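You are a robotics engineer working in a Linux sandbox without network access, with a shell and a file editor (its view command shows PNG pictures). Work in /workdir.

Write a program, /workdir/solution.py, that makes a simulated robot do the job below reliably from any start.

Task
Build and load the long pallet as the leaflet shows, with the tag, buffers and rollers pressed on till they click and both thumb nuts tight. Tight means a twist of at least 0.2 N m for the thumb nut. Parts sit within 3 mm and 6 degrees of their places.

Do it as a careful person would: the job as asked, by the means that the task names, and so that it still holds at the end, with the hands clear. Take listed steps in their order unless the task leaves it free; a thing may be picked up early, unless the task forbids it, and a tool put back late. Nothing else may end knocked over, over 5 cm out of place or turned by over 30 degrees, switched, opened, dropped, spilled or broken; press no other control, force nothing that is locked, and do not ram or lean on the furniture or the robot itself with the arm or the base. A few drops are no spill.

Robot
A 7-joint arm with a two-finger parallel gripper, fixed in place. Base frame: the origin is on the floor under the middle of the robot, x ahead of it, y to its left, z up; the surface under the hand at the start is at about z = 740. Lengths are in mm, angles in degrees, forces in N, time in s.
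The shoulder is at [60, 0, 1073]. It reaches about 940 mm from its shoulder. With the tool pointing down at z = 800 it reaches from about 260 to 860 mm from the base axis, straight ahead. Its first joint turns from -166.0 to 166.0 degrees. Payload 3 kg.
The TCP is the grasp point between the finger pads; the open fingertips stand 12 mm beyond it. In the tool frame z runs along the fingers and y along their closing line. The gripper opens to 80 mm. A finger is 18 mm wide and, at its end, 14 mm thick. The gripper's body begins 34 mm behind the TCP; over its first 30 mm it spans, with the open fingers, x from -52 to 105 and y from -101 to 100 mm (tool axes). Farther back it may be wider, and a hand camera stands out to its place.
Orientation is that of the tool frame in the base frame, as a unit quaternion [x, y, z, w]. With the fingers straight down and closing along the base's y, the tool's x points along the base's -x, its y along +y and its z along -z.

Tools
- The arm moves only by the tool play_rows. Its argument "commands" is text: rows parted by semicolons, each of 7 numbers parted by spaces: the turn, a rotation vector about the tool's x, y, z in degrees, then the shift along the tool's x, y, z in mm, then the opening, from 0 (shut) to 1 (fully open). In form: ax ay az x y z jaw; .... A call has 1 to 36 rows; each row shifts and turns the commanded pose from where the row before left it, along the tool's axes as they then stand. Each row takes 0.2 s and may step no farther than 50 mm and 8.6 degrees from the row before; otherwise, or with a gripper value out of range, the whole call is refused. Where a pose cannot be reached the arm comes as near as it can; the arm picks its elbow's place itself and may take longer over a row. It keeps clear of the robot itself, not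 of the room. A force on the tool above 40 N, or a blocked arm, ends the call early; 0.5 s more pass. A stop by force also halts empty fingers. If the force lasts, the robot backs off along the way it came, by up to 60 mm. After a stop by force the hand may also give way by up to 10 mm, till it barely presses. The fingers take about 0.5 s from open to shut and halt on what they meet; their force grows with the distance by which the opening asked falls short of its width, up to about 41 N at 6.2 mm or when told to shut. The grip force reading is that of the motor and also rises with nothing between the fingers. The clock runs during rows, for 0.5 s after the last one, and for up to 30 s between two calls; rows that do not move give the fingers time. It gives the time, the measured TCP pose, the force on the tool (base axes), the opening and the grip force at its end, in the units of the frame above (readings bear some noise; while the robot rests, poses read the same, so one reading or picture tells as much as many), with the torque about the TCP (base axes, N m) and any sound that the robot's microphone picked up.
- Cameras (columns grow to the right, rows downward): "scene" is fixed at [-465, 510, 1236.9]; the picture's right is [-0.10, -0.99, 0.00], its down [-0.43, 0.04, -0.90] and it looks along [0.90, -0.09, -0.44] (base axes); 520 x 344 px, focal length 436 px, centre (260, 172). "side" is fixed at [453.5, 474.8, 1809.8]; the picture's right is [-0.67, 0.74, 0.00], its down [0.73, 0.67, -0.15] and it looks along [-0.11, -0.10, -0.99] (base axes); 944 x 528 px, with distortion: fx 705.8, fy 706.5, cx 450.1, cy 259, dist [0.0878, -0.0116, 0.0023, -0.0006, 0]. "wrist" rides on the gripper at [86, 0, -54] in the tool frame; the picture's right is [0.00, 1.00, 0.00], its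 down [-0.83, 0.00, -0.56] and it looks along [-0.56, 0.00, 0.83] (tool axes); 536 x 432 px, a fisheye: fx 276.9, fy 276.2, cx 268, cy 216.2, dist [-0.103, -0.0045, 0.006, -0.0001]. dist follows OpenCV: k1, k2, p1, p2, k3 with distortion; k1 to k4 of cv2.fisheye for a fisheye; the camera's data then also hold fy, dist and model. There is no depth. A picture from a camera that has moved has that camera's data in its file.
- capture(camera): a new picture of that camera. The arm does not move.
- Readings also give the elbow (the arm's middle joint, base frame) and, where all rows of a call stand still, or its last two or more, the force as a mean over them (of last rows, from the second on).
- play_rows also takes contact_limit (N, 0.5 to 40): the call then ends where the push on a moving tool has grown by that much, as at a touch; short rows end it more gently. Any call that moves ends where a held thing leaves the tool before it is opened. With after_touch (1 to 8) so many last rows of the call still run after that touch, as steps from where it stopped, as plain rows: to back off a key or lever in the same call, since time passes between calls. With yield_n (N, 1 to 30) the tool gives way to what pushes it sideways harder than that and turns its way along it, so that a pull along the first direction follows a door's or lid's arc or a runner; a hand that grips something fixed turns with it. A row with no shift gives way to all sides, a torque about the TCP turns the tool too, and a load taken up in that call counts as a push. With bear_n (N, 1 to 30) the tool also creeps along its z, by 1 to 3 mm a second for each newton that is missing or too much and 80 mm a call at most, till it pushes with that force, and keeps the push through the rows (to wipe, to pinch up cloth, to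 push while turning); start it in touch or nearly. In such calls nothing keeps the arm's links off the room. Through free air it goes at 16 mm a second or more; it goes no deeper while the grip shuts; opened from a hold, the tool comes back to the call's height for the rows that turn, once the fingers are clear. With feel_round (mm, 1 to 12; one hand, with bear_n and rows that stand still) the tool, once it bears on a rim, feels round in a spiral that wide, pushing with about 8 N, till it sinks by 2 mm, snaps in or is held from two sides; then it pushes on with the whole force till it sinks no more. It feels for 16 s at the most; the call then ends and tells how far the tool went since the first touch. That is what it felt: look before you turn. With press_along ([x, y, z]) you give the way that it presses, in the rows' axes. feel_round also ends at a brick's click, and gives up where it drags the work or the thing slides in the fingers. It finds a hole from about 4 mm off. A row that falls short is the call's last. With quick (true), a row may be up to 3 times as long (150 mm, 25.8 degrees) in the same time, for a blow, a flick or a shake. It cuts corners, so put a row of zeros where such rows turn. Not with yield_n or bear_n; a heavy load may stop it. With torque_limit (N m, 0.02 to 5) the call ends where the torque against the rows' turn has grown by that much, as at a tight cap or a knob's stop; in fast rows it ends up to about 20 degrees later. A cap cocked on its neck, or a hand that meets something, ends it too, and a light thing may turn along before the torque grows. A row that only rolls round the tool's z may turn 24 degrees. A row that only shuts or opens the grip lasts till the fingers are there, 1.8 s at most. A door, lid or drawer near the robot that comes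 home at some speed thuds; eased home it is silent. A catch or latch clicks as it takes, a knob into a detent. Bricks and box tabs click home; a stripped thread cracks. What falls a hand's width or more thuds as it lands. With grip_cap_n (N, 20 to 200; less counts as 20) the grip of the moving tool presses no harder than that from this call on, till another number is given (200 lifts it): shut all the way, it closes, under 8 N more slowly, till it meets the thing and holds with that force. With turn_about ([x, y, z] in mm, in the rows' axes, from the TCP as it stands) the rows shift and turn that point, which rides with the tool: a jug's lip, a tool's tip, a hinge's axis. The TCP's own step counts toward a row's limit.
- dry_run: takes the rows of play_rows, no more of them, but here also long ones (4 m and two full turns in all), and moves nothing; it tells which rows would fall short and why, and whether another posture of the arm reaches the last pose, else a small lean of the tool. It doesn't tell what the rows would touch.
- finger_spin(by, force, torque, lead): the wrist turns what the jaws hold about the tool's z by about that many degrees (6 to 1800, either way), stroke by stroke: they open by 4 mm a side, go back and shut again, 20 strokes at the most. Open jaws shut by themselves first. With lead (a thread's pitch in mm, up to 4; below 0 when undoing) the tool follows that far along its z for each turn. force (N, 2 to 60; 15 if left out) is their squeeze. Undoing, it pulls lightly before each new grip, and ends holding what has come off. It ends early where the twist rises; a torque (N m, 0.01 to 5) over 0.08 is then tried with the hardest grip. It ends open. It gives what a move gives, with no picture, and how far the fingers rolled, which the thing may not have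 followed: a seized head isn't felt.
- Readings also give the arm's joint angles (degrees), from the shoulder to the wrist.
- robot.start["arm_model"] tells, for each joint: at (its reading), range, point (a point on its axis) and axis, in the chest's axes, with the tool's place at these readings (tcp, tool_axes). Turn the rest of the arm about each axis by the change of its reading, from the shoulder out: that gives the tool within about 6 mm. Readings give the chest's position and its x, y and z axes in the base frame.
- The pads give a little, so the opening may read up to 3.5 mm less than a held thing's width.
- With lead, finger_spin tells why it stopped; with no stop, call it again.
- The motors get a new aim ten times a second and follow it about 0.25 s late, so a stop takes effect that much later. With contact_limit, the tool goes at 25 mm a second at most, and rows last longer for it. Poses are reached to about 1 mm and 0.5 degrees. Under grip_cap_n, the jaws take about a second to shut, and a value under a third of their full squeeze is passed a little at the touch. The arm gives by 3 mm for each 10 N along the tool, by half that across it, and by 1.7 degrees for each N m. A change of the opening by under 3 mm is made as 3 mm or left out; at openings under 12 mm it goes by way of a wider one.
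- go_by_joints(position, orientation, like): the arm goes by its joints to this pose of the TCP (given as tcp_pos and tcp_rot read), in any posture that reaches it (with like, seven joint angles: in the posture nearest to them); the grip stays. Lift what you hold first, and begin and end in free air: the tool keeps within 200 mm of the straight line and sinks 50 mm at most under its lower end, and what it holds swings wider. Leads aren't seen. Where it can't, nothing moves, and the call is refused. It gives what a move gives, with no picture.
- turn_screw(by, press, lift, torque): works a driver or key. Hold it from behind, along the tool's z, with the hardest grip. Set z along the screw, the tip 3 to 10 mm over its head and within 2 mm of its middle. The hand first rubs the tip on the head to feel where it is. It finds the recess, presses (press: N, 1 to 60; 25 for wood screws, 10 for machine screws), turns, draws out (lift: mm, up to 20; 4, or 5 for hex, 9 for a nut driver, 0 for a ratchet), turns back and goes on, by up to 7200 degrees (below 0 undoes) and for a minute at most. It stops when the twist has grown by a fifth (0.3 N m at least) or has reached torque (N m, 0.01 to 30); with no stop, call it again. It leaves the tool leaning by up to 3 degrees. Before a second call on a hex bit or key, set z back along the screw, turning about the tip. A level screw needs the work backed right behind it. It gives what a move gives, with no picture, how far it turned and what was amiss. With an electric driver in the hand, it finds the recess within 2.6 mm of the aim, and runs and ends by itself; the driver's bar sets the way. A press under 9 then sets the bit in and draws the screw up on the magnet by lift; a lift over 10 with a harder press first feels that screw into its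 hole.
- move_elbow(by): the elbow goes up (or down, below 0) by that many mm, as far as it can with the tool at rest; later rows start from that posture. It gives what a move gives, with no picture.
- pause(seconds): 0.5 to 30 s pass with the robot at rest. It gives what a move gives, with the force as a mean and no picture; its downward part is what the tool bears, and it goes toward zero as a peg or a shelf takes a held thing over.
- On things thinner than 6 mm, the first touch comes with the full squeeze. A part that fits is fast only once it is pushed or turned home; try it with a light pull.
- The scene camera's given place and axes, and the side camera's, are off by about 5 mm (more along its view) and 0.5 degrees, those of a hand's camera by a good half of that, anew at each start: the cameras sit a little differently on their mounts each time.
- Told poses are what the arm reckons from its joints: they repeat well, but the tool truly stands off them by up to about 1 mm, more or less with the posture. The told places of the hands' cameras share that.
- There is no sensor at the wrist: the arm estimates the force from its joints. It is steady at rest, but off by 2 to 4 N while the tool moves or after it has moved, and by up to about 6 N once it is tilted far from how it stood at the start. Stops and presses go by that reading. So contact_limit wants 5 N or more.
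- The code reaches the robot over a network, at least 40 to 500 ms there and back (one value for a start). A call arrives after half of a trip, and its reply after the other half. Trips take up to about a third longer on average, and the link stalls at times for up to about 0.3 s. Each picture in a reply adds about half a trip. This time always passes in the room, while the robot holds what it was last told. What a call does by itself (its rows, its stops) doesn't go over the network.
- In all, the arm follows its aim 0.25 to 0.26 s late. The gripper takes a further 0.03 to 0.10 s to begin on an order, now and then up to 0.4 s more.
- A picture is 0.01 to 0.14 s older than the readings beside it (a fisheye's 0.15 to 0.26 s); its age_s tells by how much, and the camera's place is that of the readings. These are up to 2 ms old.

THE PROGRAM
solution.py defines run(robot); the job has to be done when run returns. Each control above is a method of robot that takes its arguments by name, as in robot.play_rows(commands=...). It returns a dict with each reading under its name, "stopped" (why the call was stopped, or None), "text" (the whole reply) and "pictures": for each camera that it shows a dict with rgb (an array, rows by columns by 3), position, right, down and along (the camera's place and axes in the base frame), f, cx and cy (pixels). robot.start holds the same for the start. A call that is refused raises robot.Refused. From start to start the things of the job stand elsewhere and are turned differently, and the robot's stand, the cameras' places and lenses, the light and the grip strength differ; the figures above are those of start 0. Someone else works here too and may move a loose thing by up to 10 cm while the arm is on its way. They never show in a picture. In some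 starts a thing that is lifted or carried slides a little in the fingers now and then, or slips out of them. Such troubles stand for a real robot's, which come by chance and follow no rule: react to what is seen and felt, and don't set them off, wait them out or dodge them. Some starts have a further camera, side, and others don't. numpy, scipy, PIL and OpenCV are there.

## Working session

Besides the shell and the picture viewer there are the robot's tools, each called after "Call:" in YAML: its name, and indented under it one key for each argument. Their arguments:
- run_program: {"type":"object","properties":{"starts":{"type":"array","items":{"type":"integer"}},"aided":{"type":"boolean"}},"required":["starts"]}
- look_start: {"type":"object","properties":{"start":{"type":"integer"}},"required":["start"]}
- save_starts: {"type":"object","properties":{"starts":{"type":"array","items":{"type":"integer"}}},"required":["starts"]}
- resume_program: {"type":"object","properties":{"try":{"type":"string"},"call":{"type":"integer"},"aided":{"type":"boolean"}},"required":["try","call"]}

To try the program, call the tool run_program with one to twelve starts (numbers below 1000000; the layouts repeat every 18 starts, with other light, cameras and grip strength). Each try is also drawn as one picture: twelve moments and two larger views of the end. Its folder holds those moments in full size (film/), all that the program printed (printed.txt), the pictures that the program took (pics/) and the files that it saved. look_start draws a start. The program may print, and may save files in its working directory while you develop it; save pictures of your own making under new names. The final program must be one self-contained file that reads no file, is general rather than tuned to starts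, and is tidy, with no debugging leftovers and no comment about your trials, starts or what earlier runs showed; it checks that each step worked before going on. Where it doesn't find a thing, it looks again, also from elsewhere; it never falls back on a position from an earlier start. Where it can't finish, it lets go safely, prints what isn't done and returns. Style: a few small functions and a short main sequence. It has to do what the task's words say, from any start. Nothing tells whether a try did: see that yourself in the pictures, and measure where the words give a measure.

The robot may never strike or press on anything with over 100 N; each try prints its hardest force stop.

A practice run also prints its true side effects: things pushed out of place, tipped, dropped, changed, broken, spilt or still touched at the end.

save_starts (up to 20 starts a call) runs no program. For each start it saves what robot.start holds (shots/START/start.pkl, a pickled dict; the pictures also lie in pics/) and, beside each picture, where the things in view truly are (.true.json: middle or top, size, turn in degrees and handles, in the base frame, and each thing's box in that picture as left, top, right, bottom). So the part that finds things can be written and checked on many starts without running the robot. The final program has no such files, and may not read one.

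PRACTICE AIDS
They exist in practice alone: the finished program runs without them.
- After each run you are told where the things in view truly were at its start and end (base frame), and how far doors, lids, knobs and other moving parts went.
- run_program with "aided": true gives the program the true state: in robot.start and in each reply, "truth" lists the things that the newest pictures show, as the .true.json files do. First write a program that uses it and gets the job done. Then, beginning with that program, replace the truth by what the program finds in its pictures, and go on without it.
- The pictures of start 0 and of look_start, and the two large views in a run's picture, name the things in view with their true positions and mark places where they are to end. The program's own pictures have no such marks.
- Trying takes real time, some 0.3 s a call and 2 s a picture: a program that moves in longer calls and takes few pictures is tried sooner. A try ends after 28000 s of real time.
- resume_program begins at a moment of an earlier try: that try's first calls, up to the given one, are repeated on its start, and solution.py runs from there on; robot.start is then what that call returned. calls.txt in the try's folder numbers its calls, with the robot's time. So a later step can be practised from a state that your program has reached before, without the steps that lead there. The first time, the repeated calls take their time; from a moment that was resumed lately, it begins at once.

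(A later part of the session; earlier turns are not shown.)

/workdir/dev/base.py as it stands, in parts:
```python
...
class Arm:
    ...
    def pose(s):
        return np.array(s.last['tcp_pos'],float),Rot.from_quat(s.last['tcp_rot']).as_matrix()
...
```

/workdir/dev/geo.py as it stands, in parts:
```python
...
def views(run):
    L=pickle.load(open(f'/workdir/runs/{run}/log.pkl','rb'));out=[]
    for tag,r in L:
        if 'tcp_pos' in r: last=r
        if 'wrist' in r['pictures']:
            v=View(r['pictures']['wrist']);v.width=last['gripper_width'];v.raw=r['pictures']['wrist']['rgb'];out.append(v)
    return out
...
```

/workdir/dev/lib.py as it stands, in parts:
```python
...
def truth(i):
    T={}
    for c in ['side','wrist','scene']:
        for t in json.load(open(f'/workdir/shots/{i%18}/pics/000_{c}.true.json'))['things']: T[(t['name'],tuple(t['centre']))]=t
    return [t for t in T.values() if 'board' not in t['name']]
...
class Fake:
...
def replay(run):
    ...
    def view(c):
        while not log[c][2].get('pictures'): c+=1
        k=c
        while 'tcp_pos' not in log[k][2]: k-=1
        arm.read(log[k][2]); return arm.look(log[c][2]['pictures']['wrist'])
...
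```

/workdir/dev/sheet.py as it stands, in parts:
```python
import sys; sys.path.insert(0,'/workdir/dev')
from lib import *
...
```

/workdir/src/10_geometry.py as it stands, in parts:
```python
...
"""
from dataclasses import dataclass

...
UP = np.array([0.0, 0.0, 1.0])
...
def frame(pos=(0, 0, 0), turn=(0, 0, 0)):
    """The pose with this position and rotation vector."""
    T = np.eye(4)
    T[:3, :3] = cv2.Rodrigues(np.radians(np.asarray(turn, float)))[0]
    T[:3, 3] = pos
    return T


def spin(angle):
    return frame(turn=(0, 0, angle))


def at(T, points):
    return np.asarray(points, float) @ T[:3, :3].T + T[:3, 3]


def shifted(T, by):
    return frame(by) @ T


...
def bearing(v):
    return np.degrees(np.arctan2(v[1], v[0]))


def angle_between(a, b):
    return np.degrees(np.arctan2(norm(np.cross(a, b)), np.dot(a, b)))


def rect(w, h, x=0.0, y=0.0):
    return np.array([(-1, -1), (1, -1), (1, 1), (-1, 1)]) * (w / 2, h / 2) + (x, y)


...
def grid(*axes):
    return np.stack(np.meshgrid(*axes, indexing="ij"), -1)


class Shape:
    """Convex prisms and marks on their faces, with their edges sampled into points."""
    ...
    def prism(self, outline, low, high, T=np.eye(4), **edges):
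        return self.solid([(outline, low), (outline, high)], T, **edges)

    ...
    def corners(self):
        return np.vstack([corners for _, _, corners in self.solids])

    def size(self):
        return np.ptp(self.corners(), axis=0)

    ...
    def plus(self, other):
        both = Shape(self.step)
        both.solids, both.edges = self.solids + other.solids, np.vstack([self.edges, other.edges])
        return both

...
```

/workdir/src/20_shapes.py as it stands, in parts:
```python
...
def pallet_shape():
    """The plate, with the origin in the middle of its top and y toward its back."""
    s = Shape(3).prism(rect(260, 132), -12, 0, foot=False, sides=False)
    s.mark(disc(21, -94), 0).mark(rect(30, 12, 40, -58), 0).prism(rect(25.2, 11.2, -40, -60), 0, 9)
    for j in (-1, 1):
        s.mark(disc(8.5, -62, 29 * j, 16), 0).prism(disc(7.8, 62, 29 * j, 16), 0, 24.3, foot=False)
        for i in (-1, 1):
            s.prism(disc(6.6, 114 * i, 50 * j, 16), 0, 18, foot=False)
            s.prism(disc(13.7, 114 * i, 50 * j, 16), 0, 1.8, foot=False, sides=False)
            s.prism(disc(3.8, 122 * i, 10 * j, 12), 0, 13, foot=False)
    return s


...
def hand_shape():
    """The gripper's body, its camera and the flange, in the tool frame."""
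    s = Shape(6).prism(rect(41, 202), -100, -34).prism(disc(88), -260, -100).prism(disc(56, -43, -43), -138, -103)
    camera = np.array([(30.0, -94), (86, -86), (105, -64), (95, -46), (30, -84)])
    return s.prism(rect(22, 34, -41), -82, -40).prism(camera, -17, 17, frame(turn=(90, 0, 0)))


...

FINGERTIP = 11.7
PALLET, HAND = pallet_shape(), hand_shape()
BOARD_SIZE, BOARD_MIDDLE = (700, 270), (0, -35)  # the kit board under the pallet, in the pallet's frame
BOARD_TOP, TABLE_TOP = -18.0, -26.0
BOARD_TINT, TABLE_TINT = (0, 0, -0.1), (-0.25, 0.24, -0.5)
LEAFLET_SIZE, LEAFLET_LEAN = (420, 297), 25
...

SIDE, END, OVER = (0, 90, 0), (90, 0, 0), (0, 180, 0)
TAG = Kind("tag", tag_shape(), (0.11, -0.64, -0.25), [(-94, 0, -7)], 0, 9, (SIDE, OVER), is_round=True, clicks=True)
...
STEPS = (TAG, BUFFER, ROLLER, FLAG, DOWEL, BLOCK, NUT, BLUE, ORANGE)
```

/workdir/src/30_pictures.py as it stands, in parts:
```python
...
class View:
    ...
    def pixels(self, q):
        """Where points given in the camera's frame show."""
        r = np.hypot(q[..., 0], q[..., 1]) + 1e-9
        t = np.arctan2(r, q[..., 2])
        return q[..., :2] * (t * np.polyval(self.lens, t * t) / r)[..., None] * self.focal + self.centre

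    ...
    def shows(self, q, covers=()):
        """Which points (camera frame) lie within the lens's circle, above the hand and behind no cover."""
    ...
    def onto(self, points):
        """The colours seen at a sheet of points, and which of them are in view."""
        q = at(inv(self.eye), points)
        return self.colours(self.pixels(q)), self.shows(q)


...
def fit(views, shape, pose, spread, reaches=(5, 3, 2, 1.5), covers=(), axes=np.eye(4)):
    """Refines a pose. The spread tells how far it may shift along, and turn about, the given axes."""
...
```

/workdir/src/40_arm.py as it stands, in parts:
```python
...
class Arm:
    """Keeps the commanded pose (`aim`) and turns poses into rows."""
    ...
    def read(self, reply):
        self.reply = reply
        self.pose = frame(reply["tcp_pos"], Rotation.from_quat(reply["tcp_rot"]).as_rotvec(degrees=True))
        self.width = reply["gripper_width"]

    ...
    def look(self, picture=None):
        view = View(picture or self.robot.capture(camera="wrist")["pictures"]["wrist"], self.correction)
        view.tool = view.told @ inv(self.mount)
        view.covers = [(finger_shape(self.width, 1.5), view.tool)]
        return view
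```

```bash
cd /workdir
cat > src/55_bench.py <<'E'


# ---------------------------------------------------------------- what lies on the bench

@dataclass(eq=False)
class Part:
    kind: Kind
    pose: np.ndarray
    in_stand: bool = False
    seat: tuple = None  # its place on the pallet, once it sits there
    views: tuple = ()

    def outline(self):
        return self.kind.shape.plus(self.kind.stand) if self.in_stand else self.kind.shape

    def middle(self):
        return at(self.pose, self.kind.shape.middle())


def resting(shape, turn):
    """The pose of the shape turned so, with its middle over the origin and its lowest point at z = 0."""
    T = frame(turn=turn)
    return shifted(T, -np.r_[at(T, shape.middle())[:2], at(T, shape.corners())[:, 2].min()])


def ground(points):
    """The height of the table, the board or the plate under points given in the pallet's frame."""
    on_board = (np.abs(points[..., :2] - BOARD_MIDDLE) < np.divide(BOARD_SIZE, 2)).all(-1)
    on_plate = (np.abs(points[..., :2]) < (130, 66)).all(-1)
    return np.where(on_plate, 0.0, np.where(on_board, BOARD_TOP, TABLE_TOP))


def likeness(tints, tint):
    """How far colours speak for this tint rather than for the board's or the table's, from 0 to 1."""
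    def near(t):
        hue = 0.028 + 0.2 * np.hypot(t[0], t[1])
        return np.exp(-0.5 * (((tints - t) / (hue, hue, 0.4)) ** 2).sum(-1))
    own = near(tint)
    return own / (own + 0.02 + sum(near(t) for t in (BOARD_TINT, TABLE_TINT) if t != tint))


def footprint(shape, T, cell):
    """A filter that takes the mean under the shape less most of the mean just round it."""
    half = int(norm(shape.size()) / 2 / cell) + 5
    inside = np.zeros((2 * half + 1,) * 2, np.uint8)
    hull = cv2.convexHull(np.round((at(T, shape.corners())[:, 1::-1] / cell + half) * 16).astype(np.int32))
    cv2.fillConvexPoly(inside, hull, 1, shift=4)
    ring = cv2.dilate(inside, np.ones((9, 9))) - cv2.dilate(inside, np.ones((3, 3)))
    return (inside / inside.sum() - 0.7 * ring / ring.sum()).astype(np.float32)


def peaks(score, least, count):
    found = np.argwhere((score >= cv2.dilate(score, np.ones((11, 11)))) & (score > least))
    return sorted(map(tuple, found), key=lambda i: -score[i])[:count]


class Mosaic:
    """The bench's colours from above, in the pallet's frame, put together from several views."""
    CELL = 2.0

    def __init__(self, bench, views):
        eyes = at(inv(bench.pallet), [v.eye[:3, 3] for v in views])
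        low, high = (eyes - 1.6 * eyes[:, 2:] - 60).min(0), (eyes + 1.6 * eyes[:, 2:] + 60).max(0)
        self.points = grid(np.arange(low[0], high[0], self.CELL), np.arange(low[1], high[1], self.CELL), [0])[:, :, 0]
        self.points[..., 2] = ground(self.points) + 10
        total, weights = 0, 0
        for view, eye in zip(views, eyes):
            rgb, shown = view.onto(at(bench.pallet, self.points))
            weight = shown * (200 / norm(self.points - eye, axis=2)) ** 8
            total, weights = total + weight[..., None] * rgb, weights + weight
        self.shown = weights > 0
        self.tints = bench.tints(total / (weights[..., None] + 1e-12))

    def likeness(self, tint):
        return (likeness(self.tints, tint) * self.shown).astype(np.float32)


class Bench:
    """What is known of the pallet, the parts and the things round them."""

    def __init__(self, pallet):
        self.pallet = pallet
        self.parts = []
        self.fixtures = []  # (shape, pose) of stands, the leaflet and other things in the way
        self.white = None

    def tints(self, rgb):
        f = np.log((rgb + 8) / (self.white + 8))
        return np.stack([f[..., 0] - f[..., 1], f[..., 2] - f[..., 1], f[..., 1]], -1)

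    def things(self, without=None):
        return [(PALLET, self.pallet)] + [(p.kind.shape, p.pose) for p in self.parts if p is not without]

    def learn_surroundings(self, views):
        """Takes the board's colour as the measure of all others, and finds the leaflet and big things."""
        front = at(self.pallet, grid(np.arange(-150, 151, 10), np.arange(-130, -85, 10), [BOARD_TOP])[:, :, 0])
        self.white = np.median(np.vstack([rgb[shown] for rgb, shown in (v.onto(front) for v in views)]), 0)
        self.fixtures = self.find_leaflet(views) + self.find_clutter(Mosaic(self, views))

    def find_leaflet(self, views):
        """The leaflet behind the board, as a staircase of boxes."""
        width, height = LEAFLET_SIZE
        along = np.linspace(-0.5, 0.5, 15) * (width - 12)
        inner = [(x, 5, 0) for x in along] + [(x, y, 0) for x in along[[0, -1]] for y in range(15, 120, 15)]
        outer = [(x, -5, 0) for x in along] + [(x, y, 0) for x in (-width / 2 - 8, width / 2 + 8) for y in range(15, 120, 15)]
        feet = [self.pallet @ frame((x, y, TABLE_TOP), (0, 0, yaw))
                for x in range(-250, 251, 10) for y in range(105, 190, 5) for yaw in range(-10, 11, 2)]
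        lean = frame(turn=(90 - LEAFLET_LEAN, 0, 0))
        points = np.array([at(foot @ lean, inner + outer) for foot in feet])
        score = 0
        for view in views:
            rgb, shown = view.onto(points)
            table = (likeness(self.tints(rgb), TABLE_TINT) - 0.5) * shown
            score = score + table[:, len(inner):].sum(1) - table[:, :len(inner)].sum(1)
        stairs = Shape(1000)
        for y, z in at(lean, [(0, s, 0) for s in range(10, height + 10, 10)])[:, 1:]:
            stairs.prism(rect(width + 10, 260 - 2 * y, 0, 123), 0, z)
        return [(stairs, feet[score.argmax()])]

    def find_clutter(self, mosaic):
        """Big things on the table beside the board, taken to be heaps."""
        x, y = mosaic.points[..., 0], mosaic.points[..., 1]
        beside = (np.abs(x) > BOARD_SIZE[0] / 2 + 5) & (y > -120) & (y < 200) & mosaic.shown
        other = (beside & (cv2.blur(mosaic.likeness(TABLE_TINT), (5, 5)) < 0.3)).astype(np.uint8)
        heaps = Shape(1000)
        for width, height in ((25, 25), (41, 50)):
            core = cv2.erode(cv2.morphologyEx(other, cv2.MORPH_OPEN, np.ones((25, 25))), np.ones((width - 24,) * 2))
            for line in cv2.findContours(core, cv2.RETR_EXTERNAL, cv2.CHAIN_APPROX_SIMPLE)[0]:
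                hull = cv2.convexHull(mosaic.points[line[:, 0, 1], line[:, 0, 0], :2].astype(np.float32))[:, 0]
                if len(hull) > 2:
                    heaps.prism(hull, TABLE_TOP, TABLE_TOP + height)
        return [(heaps, self.pallet)]

    def refine(self, part, views, play=4.0, reaches=(6, 4, 2.5, 1.5)):
        """Fits a loose part to the views. It may lie aslant only where the ground under it is uneven."""
        shape = part.outline()
        under = ground(at(inv(self.pallet) @ part.pose, shape.corners()))
        uneven = not part.in_stand and (np.ptp(under) > 0 or under.max() == 0)
        rise, tilt = (4, 7) if uneven else (0.2, 0.2)
        return fit(views, shape, part.pose, (play, play, rise, tilt, tilt, 2 * play), reaches, self.things(part))

    def guesses(self, kind, mosaic):
        """Parts of this kind, lying in any way, where the colours speak for one."""
        like = mosaic.likeness(kind.tint)
        ways = [(turn, False) for turn in kind.rests] + [((0, 0, 0), kind.stand is not None)]
        for turn, in_stand in ways:
            shape = kind.stand if in_stand else kind.shape
            lying = resting(kind.shape, turn)
            yaws = [0] if kind.is_round and turn[1] % 180 == 0 else range(0, 180, 10)
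            scores = np.array([cv2.filter2D(like, -1, footprint(shape, spin(a) @ lying, mosaic.CELL)) for a in yaws])
            score = scores.max(0)
            for i in peaks(score, 0.25, len(kind.seats) + 4):
                foot = frame(mosaic.points[i] - 10 * UP, (0, 0, yaws[scores[:, i[0], i[1]].argmax()]))
                one_sided = not kind.flips and 0 < norm(turn) < 180
                for back in (0, 180)[:1 + one_sided]:
                    yield Part(kind, self.pallet @ foot @ spin(back) @ lying, in_stand), score[i]

    def is_taken(self, part):
        return any(norm((part.middle() - p.middle())[:2]) < (min(part.kind.shape.size()[:2]) + min(p.kind.shape.size()[:2])) / 2.5
                   for p in self.parts if p.seat is None or p.kind is part.kind)

    def missing(self):
        return [k for k in STEPS if sum(p.kind is k for p in self.parts) < len(k.seats)]

    def search(self, views):
        """Looks for the parts that aren't known."""
        mosaic, found = Mosaic(self, views), []
        for kind in self.missing():
            for part, colour in self.guesses(kind, mosaic):
                if self.is_taken(part):
                    continue
                part.views = sorted(views, key=lambda v: norm(v.eye[:3, 3] - part.middle()))[:2]
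                part.pose, quality = self.refine(part, part.views, 6, (7, 5, 3, 2, 1.5))
                found.append((quality, colour, part))
        return found
E
cat > /tmp/det.py <<'E'
import sys; sys.path.insert(0,'/workdir/dev')
from lib import *
import os
def load(run):
    f='/workdir/tmp/%s.pkl'%run
    if not os.path.exists(f):
        pallet,view,arm=replay(run);i0=arm.robot.i
        pics=[]
        for k in range(5):
            c=i0+2*k+2; pics.append((arm.robot.log[c-1][2],arm.robot.log[c][2]['pictures']['wrist']))
        pickle.dump((pallet,arm.correction,arm.mount,pics,arm.robot.start),open(f,'wb'))
    pallet,corr,mount,pics,start=pickle.load(open(f,'rb'))
    arm=Arm(Fake([(0,0,start)]));arm.correction=corr;arm.mount=mount;V=[]
    for r,p in pics: arm.read(r);V.append(arm.look(p))
    return pallet,V
RUNS=sorted(os.path.basename(d) for d in glob.glob('/workdir/runs/011*'))+['007_start%d'%i for i in (0,4,5,13,14,16)]
if __name__=='__main__':
  for run in RUNS[int(sys.argv[1]):int(sys.argv[2])]:
    st=int(run.split('start')[1]);pallet,V=load(run)
    t0=time.time();b=Bench(pallet);b.learn_surroundings(V);t1=time.time()
    found=b.search(V);t2=time.time()
    print(run,'%.1f %.1f'%(t1-t0,t2-t1),len(found),'leaflet',at(inv(pallet),b.fixtures[0][1][:3,3]),round(bearing((inv(pallet)@b.fixtures[0][1])[:3,0])))
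    T=truth(st)
    for k in STEPS:
        s=''
        for q,c,p in sorted([f for f in found if f[2].kind is k],key=lambda f:-f[0])[:len(k.seats)+3]:
            d=min(norm(p.middle()-t['centre']) for t in T if k.name.split()[-1] in t['name'])
            s+=' | %.2f %.2f %s %s'%(q,c,'%.1f'%d if d<12 else 'X(%d,%d)'%tuple(at(inv(pallet),p.middle())[:2]),'S' if p.in_stand else int(angle_between(p.pose[:3,2],UP)))
        print('  %-6s'%k.name[:6],s)
E
python3 /tmp/det.py 3 6
```

```text
011_start22 3.7 6.0 136 leaflet [-100.  140.  -26.] 4
  tag     | 0.57 0.93 1.4 0 | 0.52 0.63 X(343,51) 96 | 0.49 0.93 1.5 179 | 0.43 0.88 2.3 90
  buffer  | 0.76 0.92 2.4 0 | 0.71 0.75 1.6 0 | 0.51 0.76 1.9 49 | 0.46 0.43 X(-275,-78) 0 | 0.44 0.41 X(-225,-81) 89
  roller  | 0.67 0.64 1.7 0 | 0.64 0.65 2.2 0 | 0.40 0.67 X(103,210) 89 | 0.38 0.67 X(51,221) 89 | 0.32 0.66 X(53,229) 0 | 0.32 0.66 X(359,-238) 89 | 0.28 0.69 X(-387,-230) 90
  flag    | 0.55 0.84 2.0 S | 0.49 0.62 X(62,174) 89 | 0.45 0.73 X(-110,64) 90 | 0.42 0.62 X(58,172) 89
  dowel   | 0.61 0.75 X(239,-59) S | 0.58 0.74 1.1 S | 0.44 0.74 X(-362,-229) 89 | 0.38 0.73 X(266,-235) 89 | 0.13 0.66 X(-387,-233) S
  nest b  | 0.56 0.66 2.3 0 | 0.54 0.70 1.9 0 | 0.44 0.48 X(-625,-83) 0 | 0.28 0.42 X(-406,118) 0 | 0.24 0.44 X(-453,63) 0
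  thumb   | 0.78 0.79 1.1 1 | 0.59 0.72 2.2 89 | 0.53 0.79 6.0 179 | 0.50 0.85 4.0 84 | 0.47 0.80 2.3 43
  blue s  | 0.53 0.52 2.1 11 | 0.32 0.27 X(-601,-124) 0
  orange  | 0.66 0.78 1.2 0 | 0.40 0.50 X(41,186) 0
011_start23 3.4 6.2 137 leaflet [ -0. 140. -26.] 0
  tag     | 0.61 0.93 1.6 179 | 0.58 0.93 1.8 0 | 0.46 0.84 X(287,-167) 97 | 0.45 0.59 X(547,131) 90
  buffer  | 0.81 0.91 1.4 0 | 0.74 0.95 1.5 0 | 0.58 0.87 2.1 89 | 0.56 0.31 X(-152,-162) 0 | 0.49 0.30 X(-144,-152) 94
  roller  | 0.86 0.61 1.3 0 | 0.75 0.66 1.1 0 | 0.73 0.62 1.0 0 | 0.33 0.65 X(199,227) 0 | 0.30 0.64 3.1 89 | 0.30 0.62 X(101,216) 90 | 0.28 0.70 X(-58,-234) 90
  flag    | 0.55 0.82 1.7 S | 0.45 0.74 X(89,67) 89 | 0.44 0.74 X(108,67) 89 | 0.44 0.74 X(108,67) 90
  dowel   | 0.53 0.74 1.5 S | 0.52 0.71 1.1 S | 0.42 0.72 X(-45,-233) 89 | 0.40 0.73 X(268,-232) 89 | 0.39 0.73 X(-381,-231) 89
  nest b  | 0.55 0.50 0.7 2 | 0.41 0.45 X(-623,-73) 0 | 0.40 0.64 8.8 0 | 0.24 0.43 X(-301,78) 10 | 0.22 0.44 X(-183,67) 6
  thumb   | 0.79 0.82 1.5 0 | 0.74 0.92 1.0 1 | 0.45 0.92 7.3 173 | 0.43 0.79 3.6 49 | 0.40 0.92 4.9 44
  blue s  | 0.64 0.54 2.4 7 | 0.32 0.26 X(-597,-118) 0
  orange  | 0.64 0.83 1.8 0 | 0.40 0.53 X(136,179) 0
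011_start24 3.5 6.1 137 leaflet [ -0. 160. -26.] 2
  tag     | 0.58 0.94 0.5 0 | 0.57 0.94 0.6 179 | 0.42 0.85 X(292,-179) 96 | 0.40 0.69 X(437,-79) 90
  buffer  | 0.78 0.91 1.4 2 | 0.77 0.94 1.4 0 | 0.67 0.86 0.9 90 | 0.64 0.83 X(220,-162) 90 | 0.56 0.34 X(-98,-170) 89
  roller  | 0.80 0.67 1.5 0 | 0.76 0.64 1.8 0 | 0.63 0.63 0.8 0 | 0.32 0.70 X(-57,-234) 90 | 0.31 0.67 X(109,-234) 90 | 0.30 0.67 X(-390,-231) 90 | 0.30 0.65 X(203,256) 90
  flag    | 0.54 0.84 1.5 S | 0.44 0.74 X(84,67) 89 | 0.43 0.71 X(-111,81) 90 | 0.43 0.71 X(-6,67) 90
  dowel   | 0.62 0.73 1.5 S | 0.57 0.74 1.6 S | 0.15 0.67 X(-385,-232) S | 0.14 0.67 X(-51,-235) S | 0.13 0.66 X(112,-235) S
  nest b  | 0.56 0.65 2.1 0 | 0.55 0.69 1.5 0 | 0.47 0.48 X(-624,-77) 0 | 0.37 0.41 X(-39,223) 0 | 0.28 0.42 X(-404,116) 0
  thumb   | 0.78 0.83 1.0 0 | 0.58 0.91 1.5 2 | 0.48 0.92 8.0 34 | 0.43 0.92 4.8 41 | 0.41 0.80 4.0 49
  blue s  | 0.71 0.64 1.7 0 | 0.33 0.29 X(-599,-122) 0
  orange  | 0.75 0.81 2.3 5 | 0.39 0.54 X(137,198) 0
```

```bash
cd /workdir && cat > src/55_bench.py <<'E'


# ---------------------------------------------------------------- what lies on the bench

@dataclass(eq=False)
class Part:
    kind: Kind
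    pose: np.ndarray
    in_stand: bool = False
    seat: tuple = None  # its place on the pallet, once it sits there
    views: tuple = ()

    def outline(self):
        return self.kind.shape.plus(self.kind.stand) if self.in_stand else self.kind.shape

    def middle(self):
        return at(self.pose, self.kind.shape.middle())

    def tilt(self):
        angle = angle_between(self.pose[:3, 2], UP)
        return min(angle, 180 - angle) if self.kind.flips else angle

    def overlaps(self, other):
        sizes = [min(p.kind.shape.size()[:2]) for p in (self, other)]
        return norm(self.middle() - other.middle()) < max(sum(sizes) / 2.5, 12)


def resting(shape, turn):
    """The pose of the shape turned so, with its middle over the origin and its lowest point at z = 0."""
    T = frame(turn=turn)
    return shifted(T, -np.r_[at(T, shape.middle())[:2], at(T, shape.corners())[:, 2].min()])


def ground(points):
    """The height of the table, the board or the plate under points given in the pallet's frame."""
    on_board = (np.abs(points[..., :2] - BOARD_MIDDLE) < np.divide(BOARD_SIZE, 2)).all(-1)
    on_plate = (np.abs(points[..., :2]) < np.divide(PLATE_SIZE, 2)).all(-1)
    return np.where(on_plate, 0.0, np.where(on_board, BOARD_TOP, TABLE_TOP))


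def fill(image, points, value):
    """Paints the convex hull of points given as (row, column)."""
    cv2.fillConvexPoly(image, cv2.convexHull(np.round(points[:, 1::-1] * 16).astype(np.int32)), value, shift=4)
    return image


class Terrain:
    """How high everything stands: a map with millimetre cells, in the pallet's frame."""
    CORNER, SIZE = np.array([-800, -450]), (1600, 900)

    def __init__(self, pallet, things):
        self.to_map = frame((*-self.CORNER, 0)) @ inv(pallet)
        heights = np.full(self.SIZE, TABLE_TOP, np.float32)
        solids = [at(self.to_map @ pose, corners) for shape, pose in things for _, _, corners in shape.solids]
        for corners in sorted(solids, key=lambda c: c[:, 2].max()):
            fill(heights, corners, corners[:, 2].max())
        self.near, self.wide = (cv2.dilate(heights, cv2.getStructuringElement(cv2.MORPH_ELLIPSE, (d, d))) for d in (3, 11))

    def under(self, heights, points):
        """The map's values at points given in its own frame."""
        i, j = (np.clip(np.rint(points[..., k]).astype(int), 0, self.SIZE[k] - 1) for k in (0, 1))
        return heights[i, j]

    def room(self, heights, poses, points):
        """For each pose, how far the lowest of the points that ride on it stays over the map."""
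        T = self.to_map @ np.asarray(poses)
        p = points @ T[:, :3, :3].transpose(0, 2, 1) + T[:, None, :3, 3]
        return (p[..., 2] - self.under(heights, p)).min(1)


def likeness(tints, tint):
    """How far colours speak for this tint rather than for the board's or the table's, from 0 to 1."""
    def near(t):
        hue = 0.028 + 0.2 * np.hypot(t[0], t[1])
        return np.exp(-0.5 * (((tints - t) / (hue, hue, 0.4)) ** 2).sum(-1))
    own = near(tint)
    return own / (own + 0.02 + sum(near(t) for t in (BOARD_TINT, TABLE_TINT) if t != tint))


def footprint(shape, T, cell):
    """A filter that takes the mean under the shape less most of the mean just round it."""
    half = int(norm(shape.size()) / 2 / cell) + 5
    inside = fill(np.zeros((2 * half + 1,) * 2, np.uint8), at(T, shape.corners()) / cell + half, 1)
    ring = cv2.dilate(inside, np.ones((9, 9))) - cv2.dilate(inside, np.ones((3, 3)))
    return (inside / inside.sum() - 0.7 * ring / ring.sum()).astype(np.float32)


def peaks(score, least, count):
    found = np.argwhere((score >= cv2.dilate(score, np.ones((11, 11)))) & (score > least))
    return sorted(map(tuple, found), key=lambda i: -score[i])[:count]


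class Mosaic:
    """The bench's colours from above, in the pallet's frame, put together from several views."""
    CELL = 2.0

    def __init__(self, bench, views):
        eyes = at(inv(bench.pallet), [v.eye[:3, 3] for v in views])
        low, high = (eyes - 1.3 * eyes[:, 2:] - 60).min(0), (eyes + 1.3 * eyes[:, 2:] + 60).max(0)
        self.points = grid(np.arange(low[0], high[0], self.CELL), np.arange(max(low[1], -300), high[1], self.CELL), [0])[:, :, 0]
        self.points[..., 2] = ground(self.points) + 10
        total, weights = 0, 0
        for view, eye in zip(views, eyes):
            rgb, shown = view.onto(at(bench.pallet, self.points))
            weight = shown * (200 / norm(self.points - eye, axis=2)) ** 8
            total, weights = total + weight[..., None] * rgb, weights + weight
        self.shown = weights > 0
        self.tints = bench.tints(total / (weights[..., None] + 1e-12))

    def likeness(self, tint):
        return (likeness(self.tints, tint) * self.shown).astype(np.float32)


class Bench:
    """What is known of the pallet, the parts and the things round them."""

    def __init__(self, pallet, views):
        self.pallet = pallet
        self.parts = []
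        front = at(pallet, grid(np.arange(-150, 151, 10), np.arange(-130, -85, 10), [BOARD_TOP])[:, :, 0])
        self.white = np.median(np.vstack([rgb[shown] for rgb, shown in (v.onto(front) for v in views)]), 0)
        mosaic = Mosaic(self, views)
        table = mosaic.likeness(TABLE_TINT)
        self.table_edge = mosaic.points[0, np.argmax(table.sum(0) > 0.4 * mosaic.shown.sum(0) + 1), 1]
        self.fixtures = [(BOARD, pallet), self.find_leaflet(views), self.find_heaps(mosaic, table)]

    def tints(self, rgb):
        f = np.log((rgb + 8) / (self.white + 8))
        return np.stack([f[..., 0] - f[..., 1], f[..., 2] - f[..., 1], f[..., 1]], -1)

    def things(self, without=None):
        return [(PALLET, self.pallet)] + [(p.kind.shape, p.pose) for p in self.parts if p is not without]

    def terrain(self, without=None):
        return Terrain(self.pallet, self.fixtures + self.things(without))

    def find_leaflet(self, views):
        """The leaflet behind the board, as a staircase of boxes."""
        width, height = LEAFLET_SIZE
        along, up = np.linspace(-0.5, 0.5, 11) * (width - 12), range(15, 100, 20)
        inner = [(x, 3, 0) for x in along] + [(x, y, 0) for x in along[[0, -1]] for y in up]
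        outer = [(x, -3, 0) for x in along] + [(x, y, 0) for x in (-width / 2 - 6, width / 2 + 6) for y in up]
        lean = frame(turn=(90 - LEAFLET_LEAN, 0, 0))

        def best(places):
            feet = [self.pallet @ frame((x, y, TABLE_TOP), (0, 0, yaw)) for x, y, yaw in places]
            points, score = np.array([at(foot @ lean, inner + outer) for foot in feet]), 0
            for rgb, shown in (view.onto(points) for view in views):
                table = (likeness(self.tints(rgb), TABLE_TINT) - 0.5) * shown
                score = score + table[:, len(inner):].sum(1) - table[:, :len(inner)].sum(1)
            return places[score.argmax()], feet[score.argmax()]

        place, _ = best(grid(np.arange(-250, 251, 14), np.arange(105, 200, 6), np.arange(-9, 10, 3)).reshape(-1, 3))
        _, foot = best(place + grid(np.arange(-12, 13, 4), np.arange(-6, 7, 2), np.arange(-3, 4)).reshape(-1, 3))
        stairs = Shape(1000)
        for y, z in at(lean, [(0, s, 0) for s in range(10, height + 10, 10)])[:, 1:]:
            stairs.prism(rect(width + 8, 260 - 2 * y, 0, 125), 0, z)
        return stairs, foot

    def find_heaps(self, mosaic, table):
        """Big things on the table beside the board."""
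        x, y = mosaic.points[..., 0], mosaic.points[..., 1]
        beside = (np.abs(x) > BOARD_SIZE[0] / 2 + 5) & (y > self.table_edge + 20) & mosaic.shown
        other = (beside & (cv2.blur(table, (5, 5)) < 0.3)).astype(np.uint8)
        big = cv2.morphologyEx(other, cv2.MORPH_OPEN, cv2.getStructuringElement(cv2.MORPH_ELLIPSE, (33, 33)))
        inward = cv2.distanceTransform(big, cv2.DIST_L2, 3)[::5, ::5] * mosaic.CELL
        heaps = Shape(1000)
        for (x, y, _), depth in zip(mosaic.points[::5, ::5][inward > 0], inward[inward > 0]):
            heaps.prism(rect(10, 10, x, y), TABLE_TOP, TABLE_TOP + min(15 + depth, 55))
        return heaps, self.pallet

    def stands_out(self, part, view):
        """How well the part's colour fills its outline in the view and ends there, from 0 to 1."""
        corners = [view.pixels(at(inv(view.eye) @ part.pose, c))[:, ::-1] for _, _, c in part.outline().solids]
        inside = np.zeros(view.rgb.shape[:2], np.uint8)
        for c in corners:
            fill(inside, c, 1)
        ring = cv2.dilate(inside, np.ones((11, 11))) - cv2.dilate(inside, np.ones((5, 5)))
        within, around = (likeness(self.tints(view.rgb[zone > 0]), part.kind.tint).sum() / max(zone.sum(), 1)
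                          for zone in (inside, ring))
        return min(1.0, 1.6 * within) * (1 - 0.8 * around)

    def refine(self, part, views, play=4.0, reaches=(6, 4, 2.5, 1.5)):
        """The part as fitted to the views, and how well. It may lie aslant only on uneven ground."""
        shape = part.outline()
        under = ground(at(inv(self.pallet) @ part.pose, shape.corners()))
        uneven = not part.in_stand and (np.ptp(under) > 0 or under.max() == 0)
        rise, tilt = (4, 7) if uneven else (0.2, 0.2)
        pose, quality = fit(views, shape, part.pose, (play, play, rise, tilt, tilt, 2 * play), reaches, self.things(part))
        found = replace(part, pose=pose, views=tuple(views))
        return found, quality * np.mean([self.stands_out(found, v) for v in views])

    def guesses(self, kind, mosaic, free):
        """Parts of this kind, lying in any way, where the colours speak for one."""
        like = mosaic.likeness(kind.tint)
        for turn in ((0, 0, 0), *kind.rests):
            in_stand = kind.stand is not None and not any(turn)
            shape, lying = kind.stand if in_stand else kind.shape, resting(kind.shape, turn)
            yaws = [0] if kind.is_round and turn[1] % 180 == 0 else range(0, 180, 10)
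            scores = np.array([cv2.filter2D(like, -1, footprint(shape, spin(a) @ lying, mosaic.CELL)) for a in yaws])
            for i, j in peaks(scores.max(0) * free, 0.25, len(kind.seats) + 3):
                foot = frame(mosaic.points[i, j] - 10 * UP, (0, 0, yaws[scores[:, i, j].argmax()]))
                one_sided = not kind.flips and 0 < norm(turn) < 180
                for back in (0, 180)[:1 + one_sided]:
                    yield Part(kind, self.pallet @ foot @ spin(back) @ lying, in_stand)

    def missing(self):
        return [k for k in STEPS if sum(p.kind is k for p in self.parts) < len(k.seats)]

    def candidates(self, views):
        mosaic, terrain, found = Mosaic(self, views), self.terrain(), []
        tops = terrain.under(terrain.near, mosaic.points[..., :2] - terrain.CORNER)
        free = (tops < ground(mosaic.points) + 9) & (mosaic.points[..., 1] > self.table_edge + 5)
        for kind in self.missing():
            for guess in self.guesses(kind, mosaic, free):
                showing = [v for v in views if v.shows(at(inv(v.eye), [guess.middle()]))[0]]
                nearest = sorted(showing, key=lambda v: norm(v.eye[:3, 3] - guess.middle()))[:2]
                if nearest:
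                    part, quality = self.refine(guess, nearest, 6, (7, 5, 3, 2, 1.5))
                    found.append((quality * (1.2 if part.tilt() < 25 else 1), part))
        return sorted(found, key=lambda f: -f[0])
E
python3 - <<'E'
s=open('/workdir/src/20_shapes.py').read()
s=s.replace("Shape(3).prism(rect(260, 132), -12, 0,","Shape(3).prism(rect(*PLATE_SIZE), -12, 0,")
a=s.index("FINGERTIP = 11.7");b=s.index("SIDE, END, OVER")
s=s[:a]+'''PALLET, HAND = pallet_shape(), hand_shape()
BOARD = Shape(1000).prism(rect(*BOARD_SIZE, *BOARD_MIDDLE), TABLE_TOP, BOARD_TOP)
'''+s[b:]
s=s.replace('''the kit

''','''the kit

PLATE_SIZE = (260, 132)
BOARD_SIZE, BOARD_MIDDLE = (700, 270), (0, -35)  # the kit board under the pallet, in the pallet's frame
BOARD_TOP, TABLE_TOP = -18.0, -26.0
BOARD_TINT, TABLE_TINT = (0, 0, -0.1), (-0.25, 0.24, -0.5)
LEAFLET_SIZE, LEAFLET_LEAN = (420, 297), 25
NUT_DOWN, THREAD_PITCH, NUT_TWIST = 11.0, 1.25, 0.3
FINGERTIP = 11.7


''',1)
open('/workdir/src/20_shapes.py','w').write(s)
s=open('/workdir/src/10_geometry.py').read()
s=s.replace("from dataclasses import dataclass","from dataclasses import dataclass, replace")
open('/workdir/src/10_geometry.py','w').write(s)
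s=open('/tmp/det.py').read()
s=s.replace("b=Bench(pallet);b.learn_surroundings(V)","b=Bench(pallet,V)").replace("b.search(V)","b.candidates(V)")
a=s.index("    T=truth(st)")
s=s[:a]+'''    T=truth(st);s='  edge %d:'%b.table_edge
    for k in STEPS:
        good=[];bad=[];seen=[]
        for q,p in found:
            if p.kind is not k: continue
            if any(p.overlaps(o) for o in seen): continue
            seen.append(p)
            d,t=min(((norm(p.middle()-t['centre']),t) for t in T if k.name.split()[-1] in t['name']),key=lambda x:x[0])
            if d<12: good.append('%.2f'%q+('(%.0fmm)'%d if d>3 else '')+('(tilt %d/%d)'%(p.tilt(),t['tilt']) if abs(p.tilt()-t['tilt'])>5 else ''))
            else: bad.append('%.2f(%d,%d)'%(q,*at(inv(pallet),p.middle())[:2]))
        s+=' | '+k.name[:3]+' '+' '.join(good)+(' MISSING' if len(good)<len(k.seats) else '')+(' X'+bad[0] if bad and float(bad[0][:4])>.2 else '')
    print(s)
'''
open('/tmp/det.py','w').write(s)
E
(python3 /tmp/det.py 0 8 > /tmp/o1 2>&1 & python3 /tmp/det.py 8 16 > /tmp/o2 2>&1; wait); cat /tmp/o1 /tmp/o2
```

```text
011_start19 4.7 6.0 110 leaflet [-0.  0.  0.] 0
  edge -262: | tag 0.68 X0.41(285,82) | buf 0.97 0.88 X0.29(-301,-155) | rol 0.76 0.73 0.36(6mm)(tilt 16/0) MISSING X0.22(-387,-231) | fla 0.77 X0.30(240,-59) | dow 0.77 0.76 X0.24(-377,-230) | nes 0.71 0.70 X0.41(-624,-57) | thu 0.94 0.93 X0.35(303,-56) | blu 0.68 | ora 0.71(6mm)(tilt 4/10)
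011_start20 1.7 5.2 111 leaflet [-0.  0.  0.] 0
  edge -264: | tag 0.61 X0.45(296,93) | buf 1.01 0.94 X0.34(-174,-75) | rol 0.74 0.72 0.71 MISSING | fla 0.71 X0.26(-183,-4) | dow 0.70 0.69 | nes 0.67 0.67 X0.39(-623,-77) | thu 0.97 0.96 X0.31(303,-56) | blu 0.62(3mm)(tilt 2/8) | ora 0.83
011_start21 1.6 5.2 112 leaflet [-0.  0. -0.] 0
  edge -264: | tag 0.70 X0.46(329,79) | buf 0.96 0.95 X0.42(173,108) | rol 0.78 0.75 0.73 MISSING X0.24(-133,183) | fla 0.71 X0.35(240,-57) | dow 0.74 0.65 | nes 0.69 0.68 X0.38(-626,-91) | thu 1.02 0.93 X0.35(307,-55) | blu 0.66 | ora 0.81
011_start22 4.8 5.2 113 leaflet [0. 0. 0.] 0
  edge -262: | tag 0.67 X0.49(343,51) | buf 0.91 0.85 X0.30(-275,-78) | rol 0.64 0.62 MISSING | fla 0.65 X0.26(241,-59) | dow 0.65 MISSING X0.68(239,-59) | nes 0.64 0.64 X0.35(-625,-85) | thu 0.94 0.59 X0.34(305,-54) | blu 0.57 | ora 0.79
011_start23 1.6 4.6 112 leaflet [-0. -0. -0.] 0
  edge -258: | tag 0.70 X0.31(392,-96) | buf 0.97 0.88 X0.40(240,-134) | rol 0.73 0.72 0.70 MISSING | fla 0.64 X0.26(242,-60) | dow 0.58 0.57 X0.31(730,-132) | nes 0.58 0.45 | thu 0.96 0.88 X0.38(305,-50) | blu 0.70 | ora 0.76
011_start24 4.8 6.0 113 leaflet [-0.  0.  0.] 0
  edge -260: | tag 0.69 X0.45(294,-179) | buf 0.93 0.91 X0.35(-94,-165) | rol 0.79 0.75 0.63 MISSING X0.21(-387,-231) | fla 0.64 X0.33(241,-59) | dow 0.67 0.63 | nes 0.65 0.64 X0.37(-624,-87) | thu 0.92 0.71 X0.38(304,-54) | blu 0.81 | ora 0.89(tilt 5/0)
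011_start27 3.4 4.5 110 leaflet [-0.  0.  0.] 0
  edge -256: | tag 0.69 X0.40(286,51) | buf 1.05 0.97 X0.40(37,-161) | rol 0.83 0.72 0.70 0.65 | fla 0.77 X0.61(109,64) | dow 0.72 0.69 | nes 0.57 0.56 X0.27(-211,-19) | thu 0.98 0.95 X0.36(307,-55) | blu 0.44(5mm) | ora 0.78
011_start28 4.7 6.0 110 leaflet [ 0. -0.  0.] 0
  edge -264: | tag 0.69 X0.42(281,68) | buf 0.95 0.87 X0.40(-358,-136) | rol 0.83 0.63 MISSING X0.21(360,-238) | fla 0.64 X0.28(241,-62) | dow 0.64 0.61 | nes 0.63 0.60 X0.38(-624,-84) | thu 0.96 0.91 X0.39(304,-54) | blu 0.76 | ora 0.85
011_start31 2.0 6.5 112 leaflet [0. 0. 0.] 0
  edge -260: | tag 0.66 X0.39(306,-182) | buf 1.05 1.03 X0.34(147,-107) | rol 0.67 0.57 0.55 MISSING X0.41(-25,-163) | fla 0.61 X0.27(-161,17) | dow 0.68 0.62 X0.41(300,-123) | nes 0.67 0.66 X0.34(-626,-85) | thu 0.75 0.63 X0.36(303,-56) | blu 0.49(5mm)(tilt 3/10) | ora 0.88
011_start32 3.8 6.5 110 leaflet [-0. -0.  0.] 0
  edge -260: | tag 0.65 X0.39(316,99) | buf 0.90 0.86 X0.26(-265,-178) | rol 0.75 0.71 0.67 MISSING | fla 0.73 X0.33(242,-59) | dow 0.63 0.60 | nes 0.68 0.66 X0.39(-625,-86) | thu 0.87 0.59(tilt 54/0) X0.32(304,-52) | blu 0.73 | ora 0.88
007_start0 1.5 5.6 108 leaflet [0. 0. 0.] 0
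  edge -228: | tag 0.70 X0.37(416,-79) | buf 1.07 0.98 X0.24(-101,-128) | rol 0.90 0.76 0.73 0.61 X0.41(45,-159) | fla 0.70 X0.29(-107,66) | dow 0.72 0.69 X0.27(249,-8) | nes 0.75 0.70 X0.24(-404,119) | thu 1.01 0.51(7mm)(tilt 0/90) X0.36(305,-53) | blu 0.81 | ora 0.89(tilt 7/0)
007_start4 1.4 6.6 112 leaflet [-0.  0.  0.] 0
  edge -228: | tag 0.61 X0.42(347,60) | buf 1.03 0.91 X0.28(-274,-81) | rol 0.71 0.67 0.59 0.54 X0.35(-46,-158) | fla 0.64 X0.35(-315,-1) | dow 0.66 MISSING X0.68(239,-55) | nes 0.56 0.37(4mm) X0.32(-622,36) | thu 0.93 0.49 X0.33(306,-56) | blu 0.29(10mm)(tilt 2/11) | ora 0.76
007_start5 1.5 5.5 112 leaflet [0. 0. 0.] 0
  edge -234: | tag 0.59 X0.36(287,-166) | buf 1.00 0.90 X0.37(240,-134) | rol 0.66 0.66 0.63 0.56 X0.44(9,-159) | fla 0.64 X0.27(-107,50) | dow 0.67 0.58 X0.35(299,-123) | nes 0.42 0.32(7mm) | thu 0.94 0.80 X0.38(308,-55) | blu 0.34(7mm)(tilt 0/11) | ora 0.67
007_start13 4.0 5.5 112 leaflet [-0.  0.  0.] 0
  edge -238: | tag 0.67 X0.40(303,-183) | buf 1.01 0.97 X0.30(-274,-80) | rol 0.75 0.70 0.70 0.67 X0.43(-25,-162) | fla 0.72 X0.29(-292,12) | dow 0.75 0.69 X0.35(300,-122) | nes 0.62 0.61 X0.39(-626,-60) | thu 0.89 0.59 X0.30(303,-52) | blu 0.63 | ora 0.76
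007_start14 5.1 5.9 112 leaflet [-0.  0.  0.] 0
  edge -236: | tag 0.70 X0.38(333,-1) | buf 1.09 0.96 X0.29(-287,-178) | rol 0.90 0.84 0.81 0.63 X0.51(-4,-162) | fla 0.74 X0.36(-315,0) | dow 0.79 0.74 X0.34(299,-124) | nes 0.68 0.65 X0.41(-625,-57) | thu 1.05 1.01 X0.36(305,-53) | blu 0.64(tilt 11/0) | ora 0.84
007_start16 1.3 4.6 111 leaflet [0. 0. 0.] 0
  edge -236: | tag 0.58 X0.42(287,-180) | buf 0.85 0.81(tilt 6/0) X0.33(239,-135) | rol 0.86 0.74 0.69 0.63 X0.38(34,-158) | fla 0.51 X0.27(-316,66) | dow 0.64 0.64 X0.29(309,-125) | nes 0.67 0.41 X0.41(-625,-56) | thu 0.88 0.78 X0.34(304,-56) | blu 0.58 | ora 0.73
```

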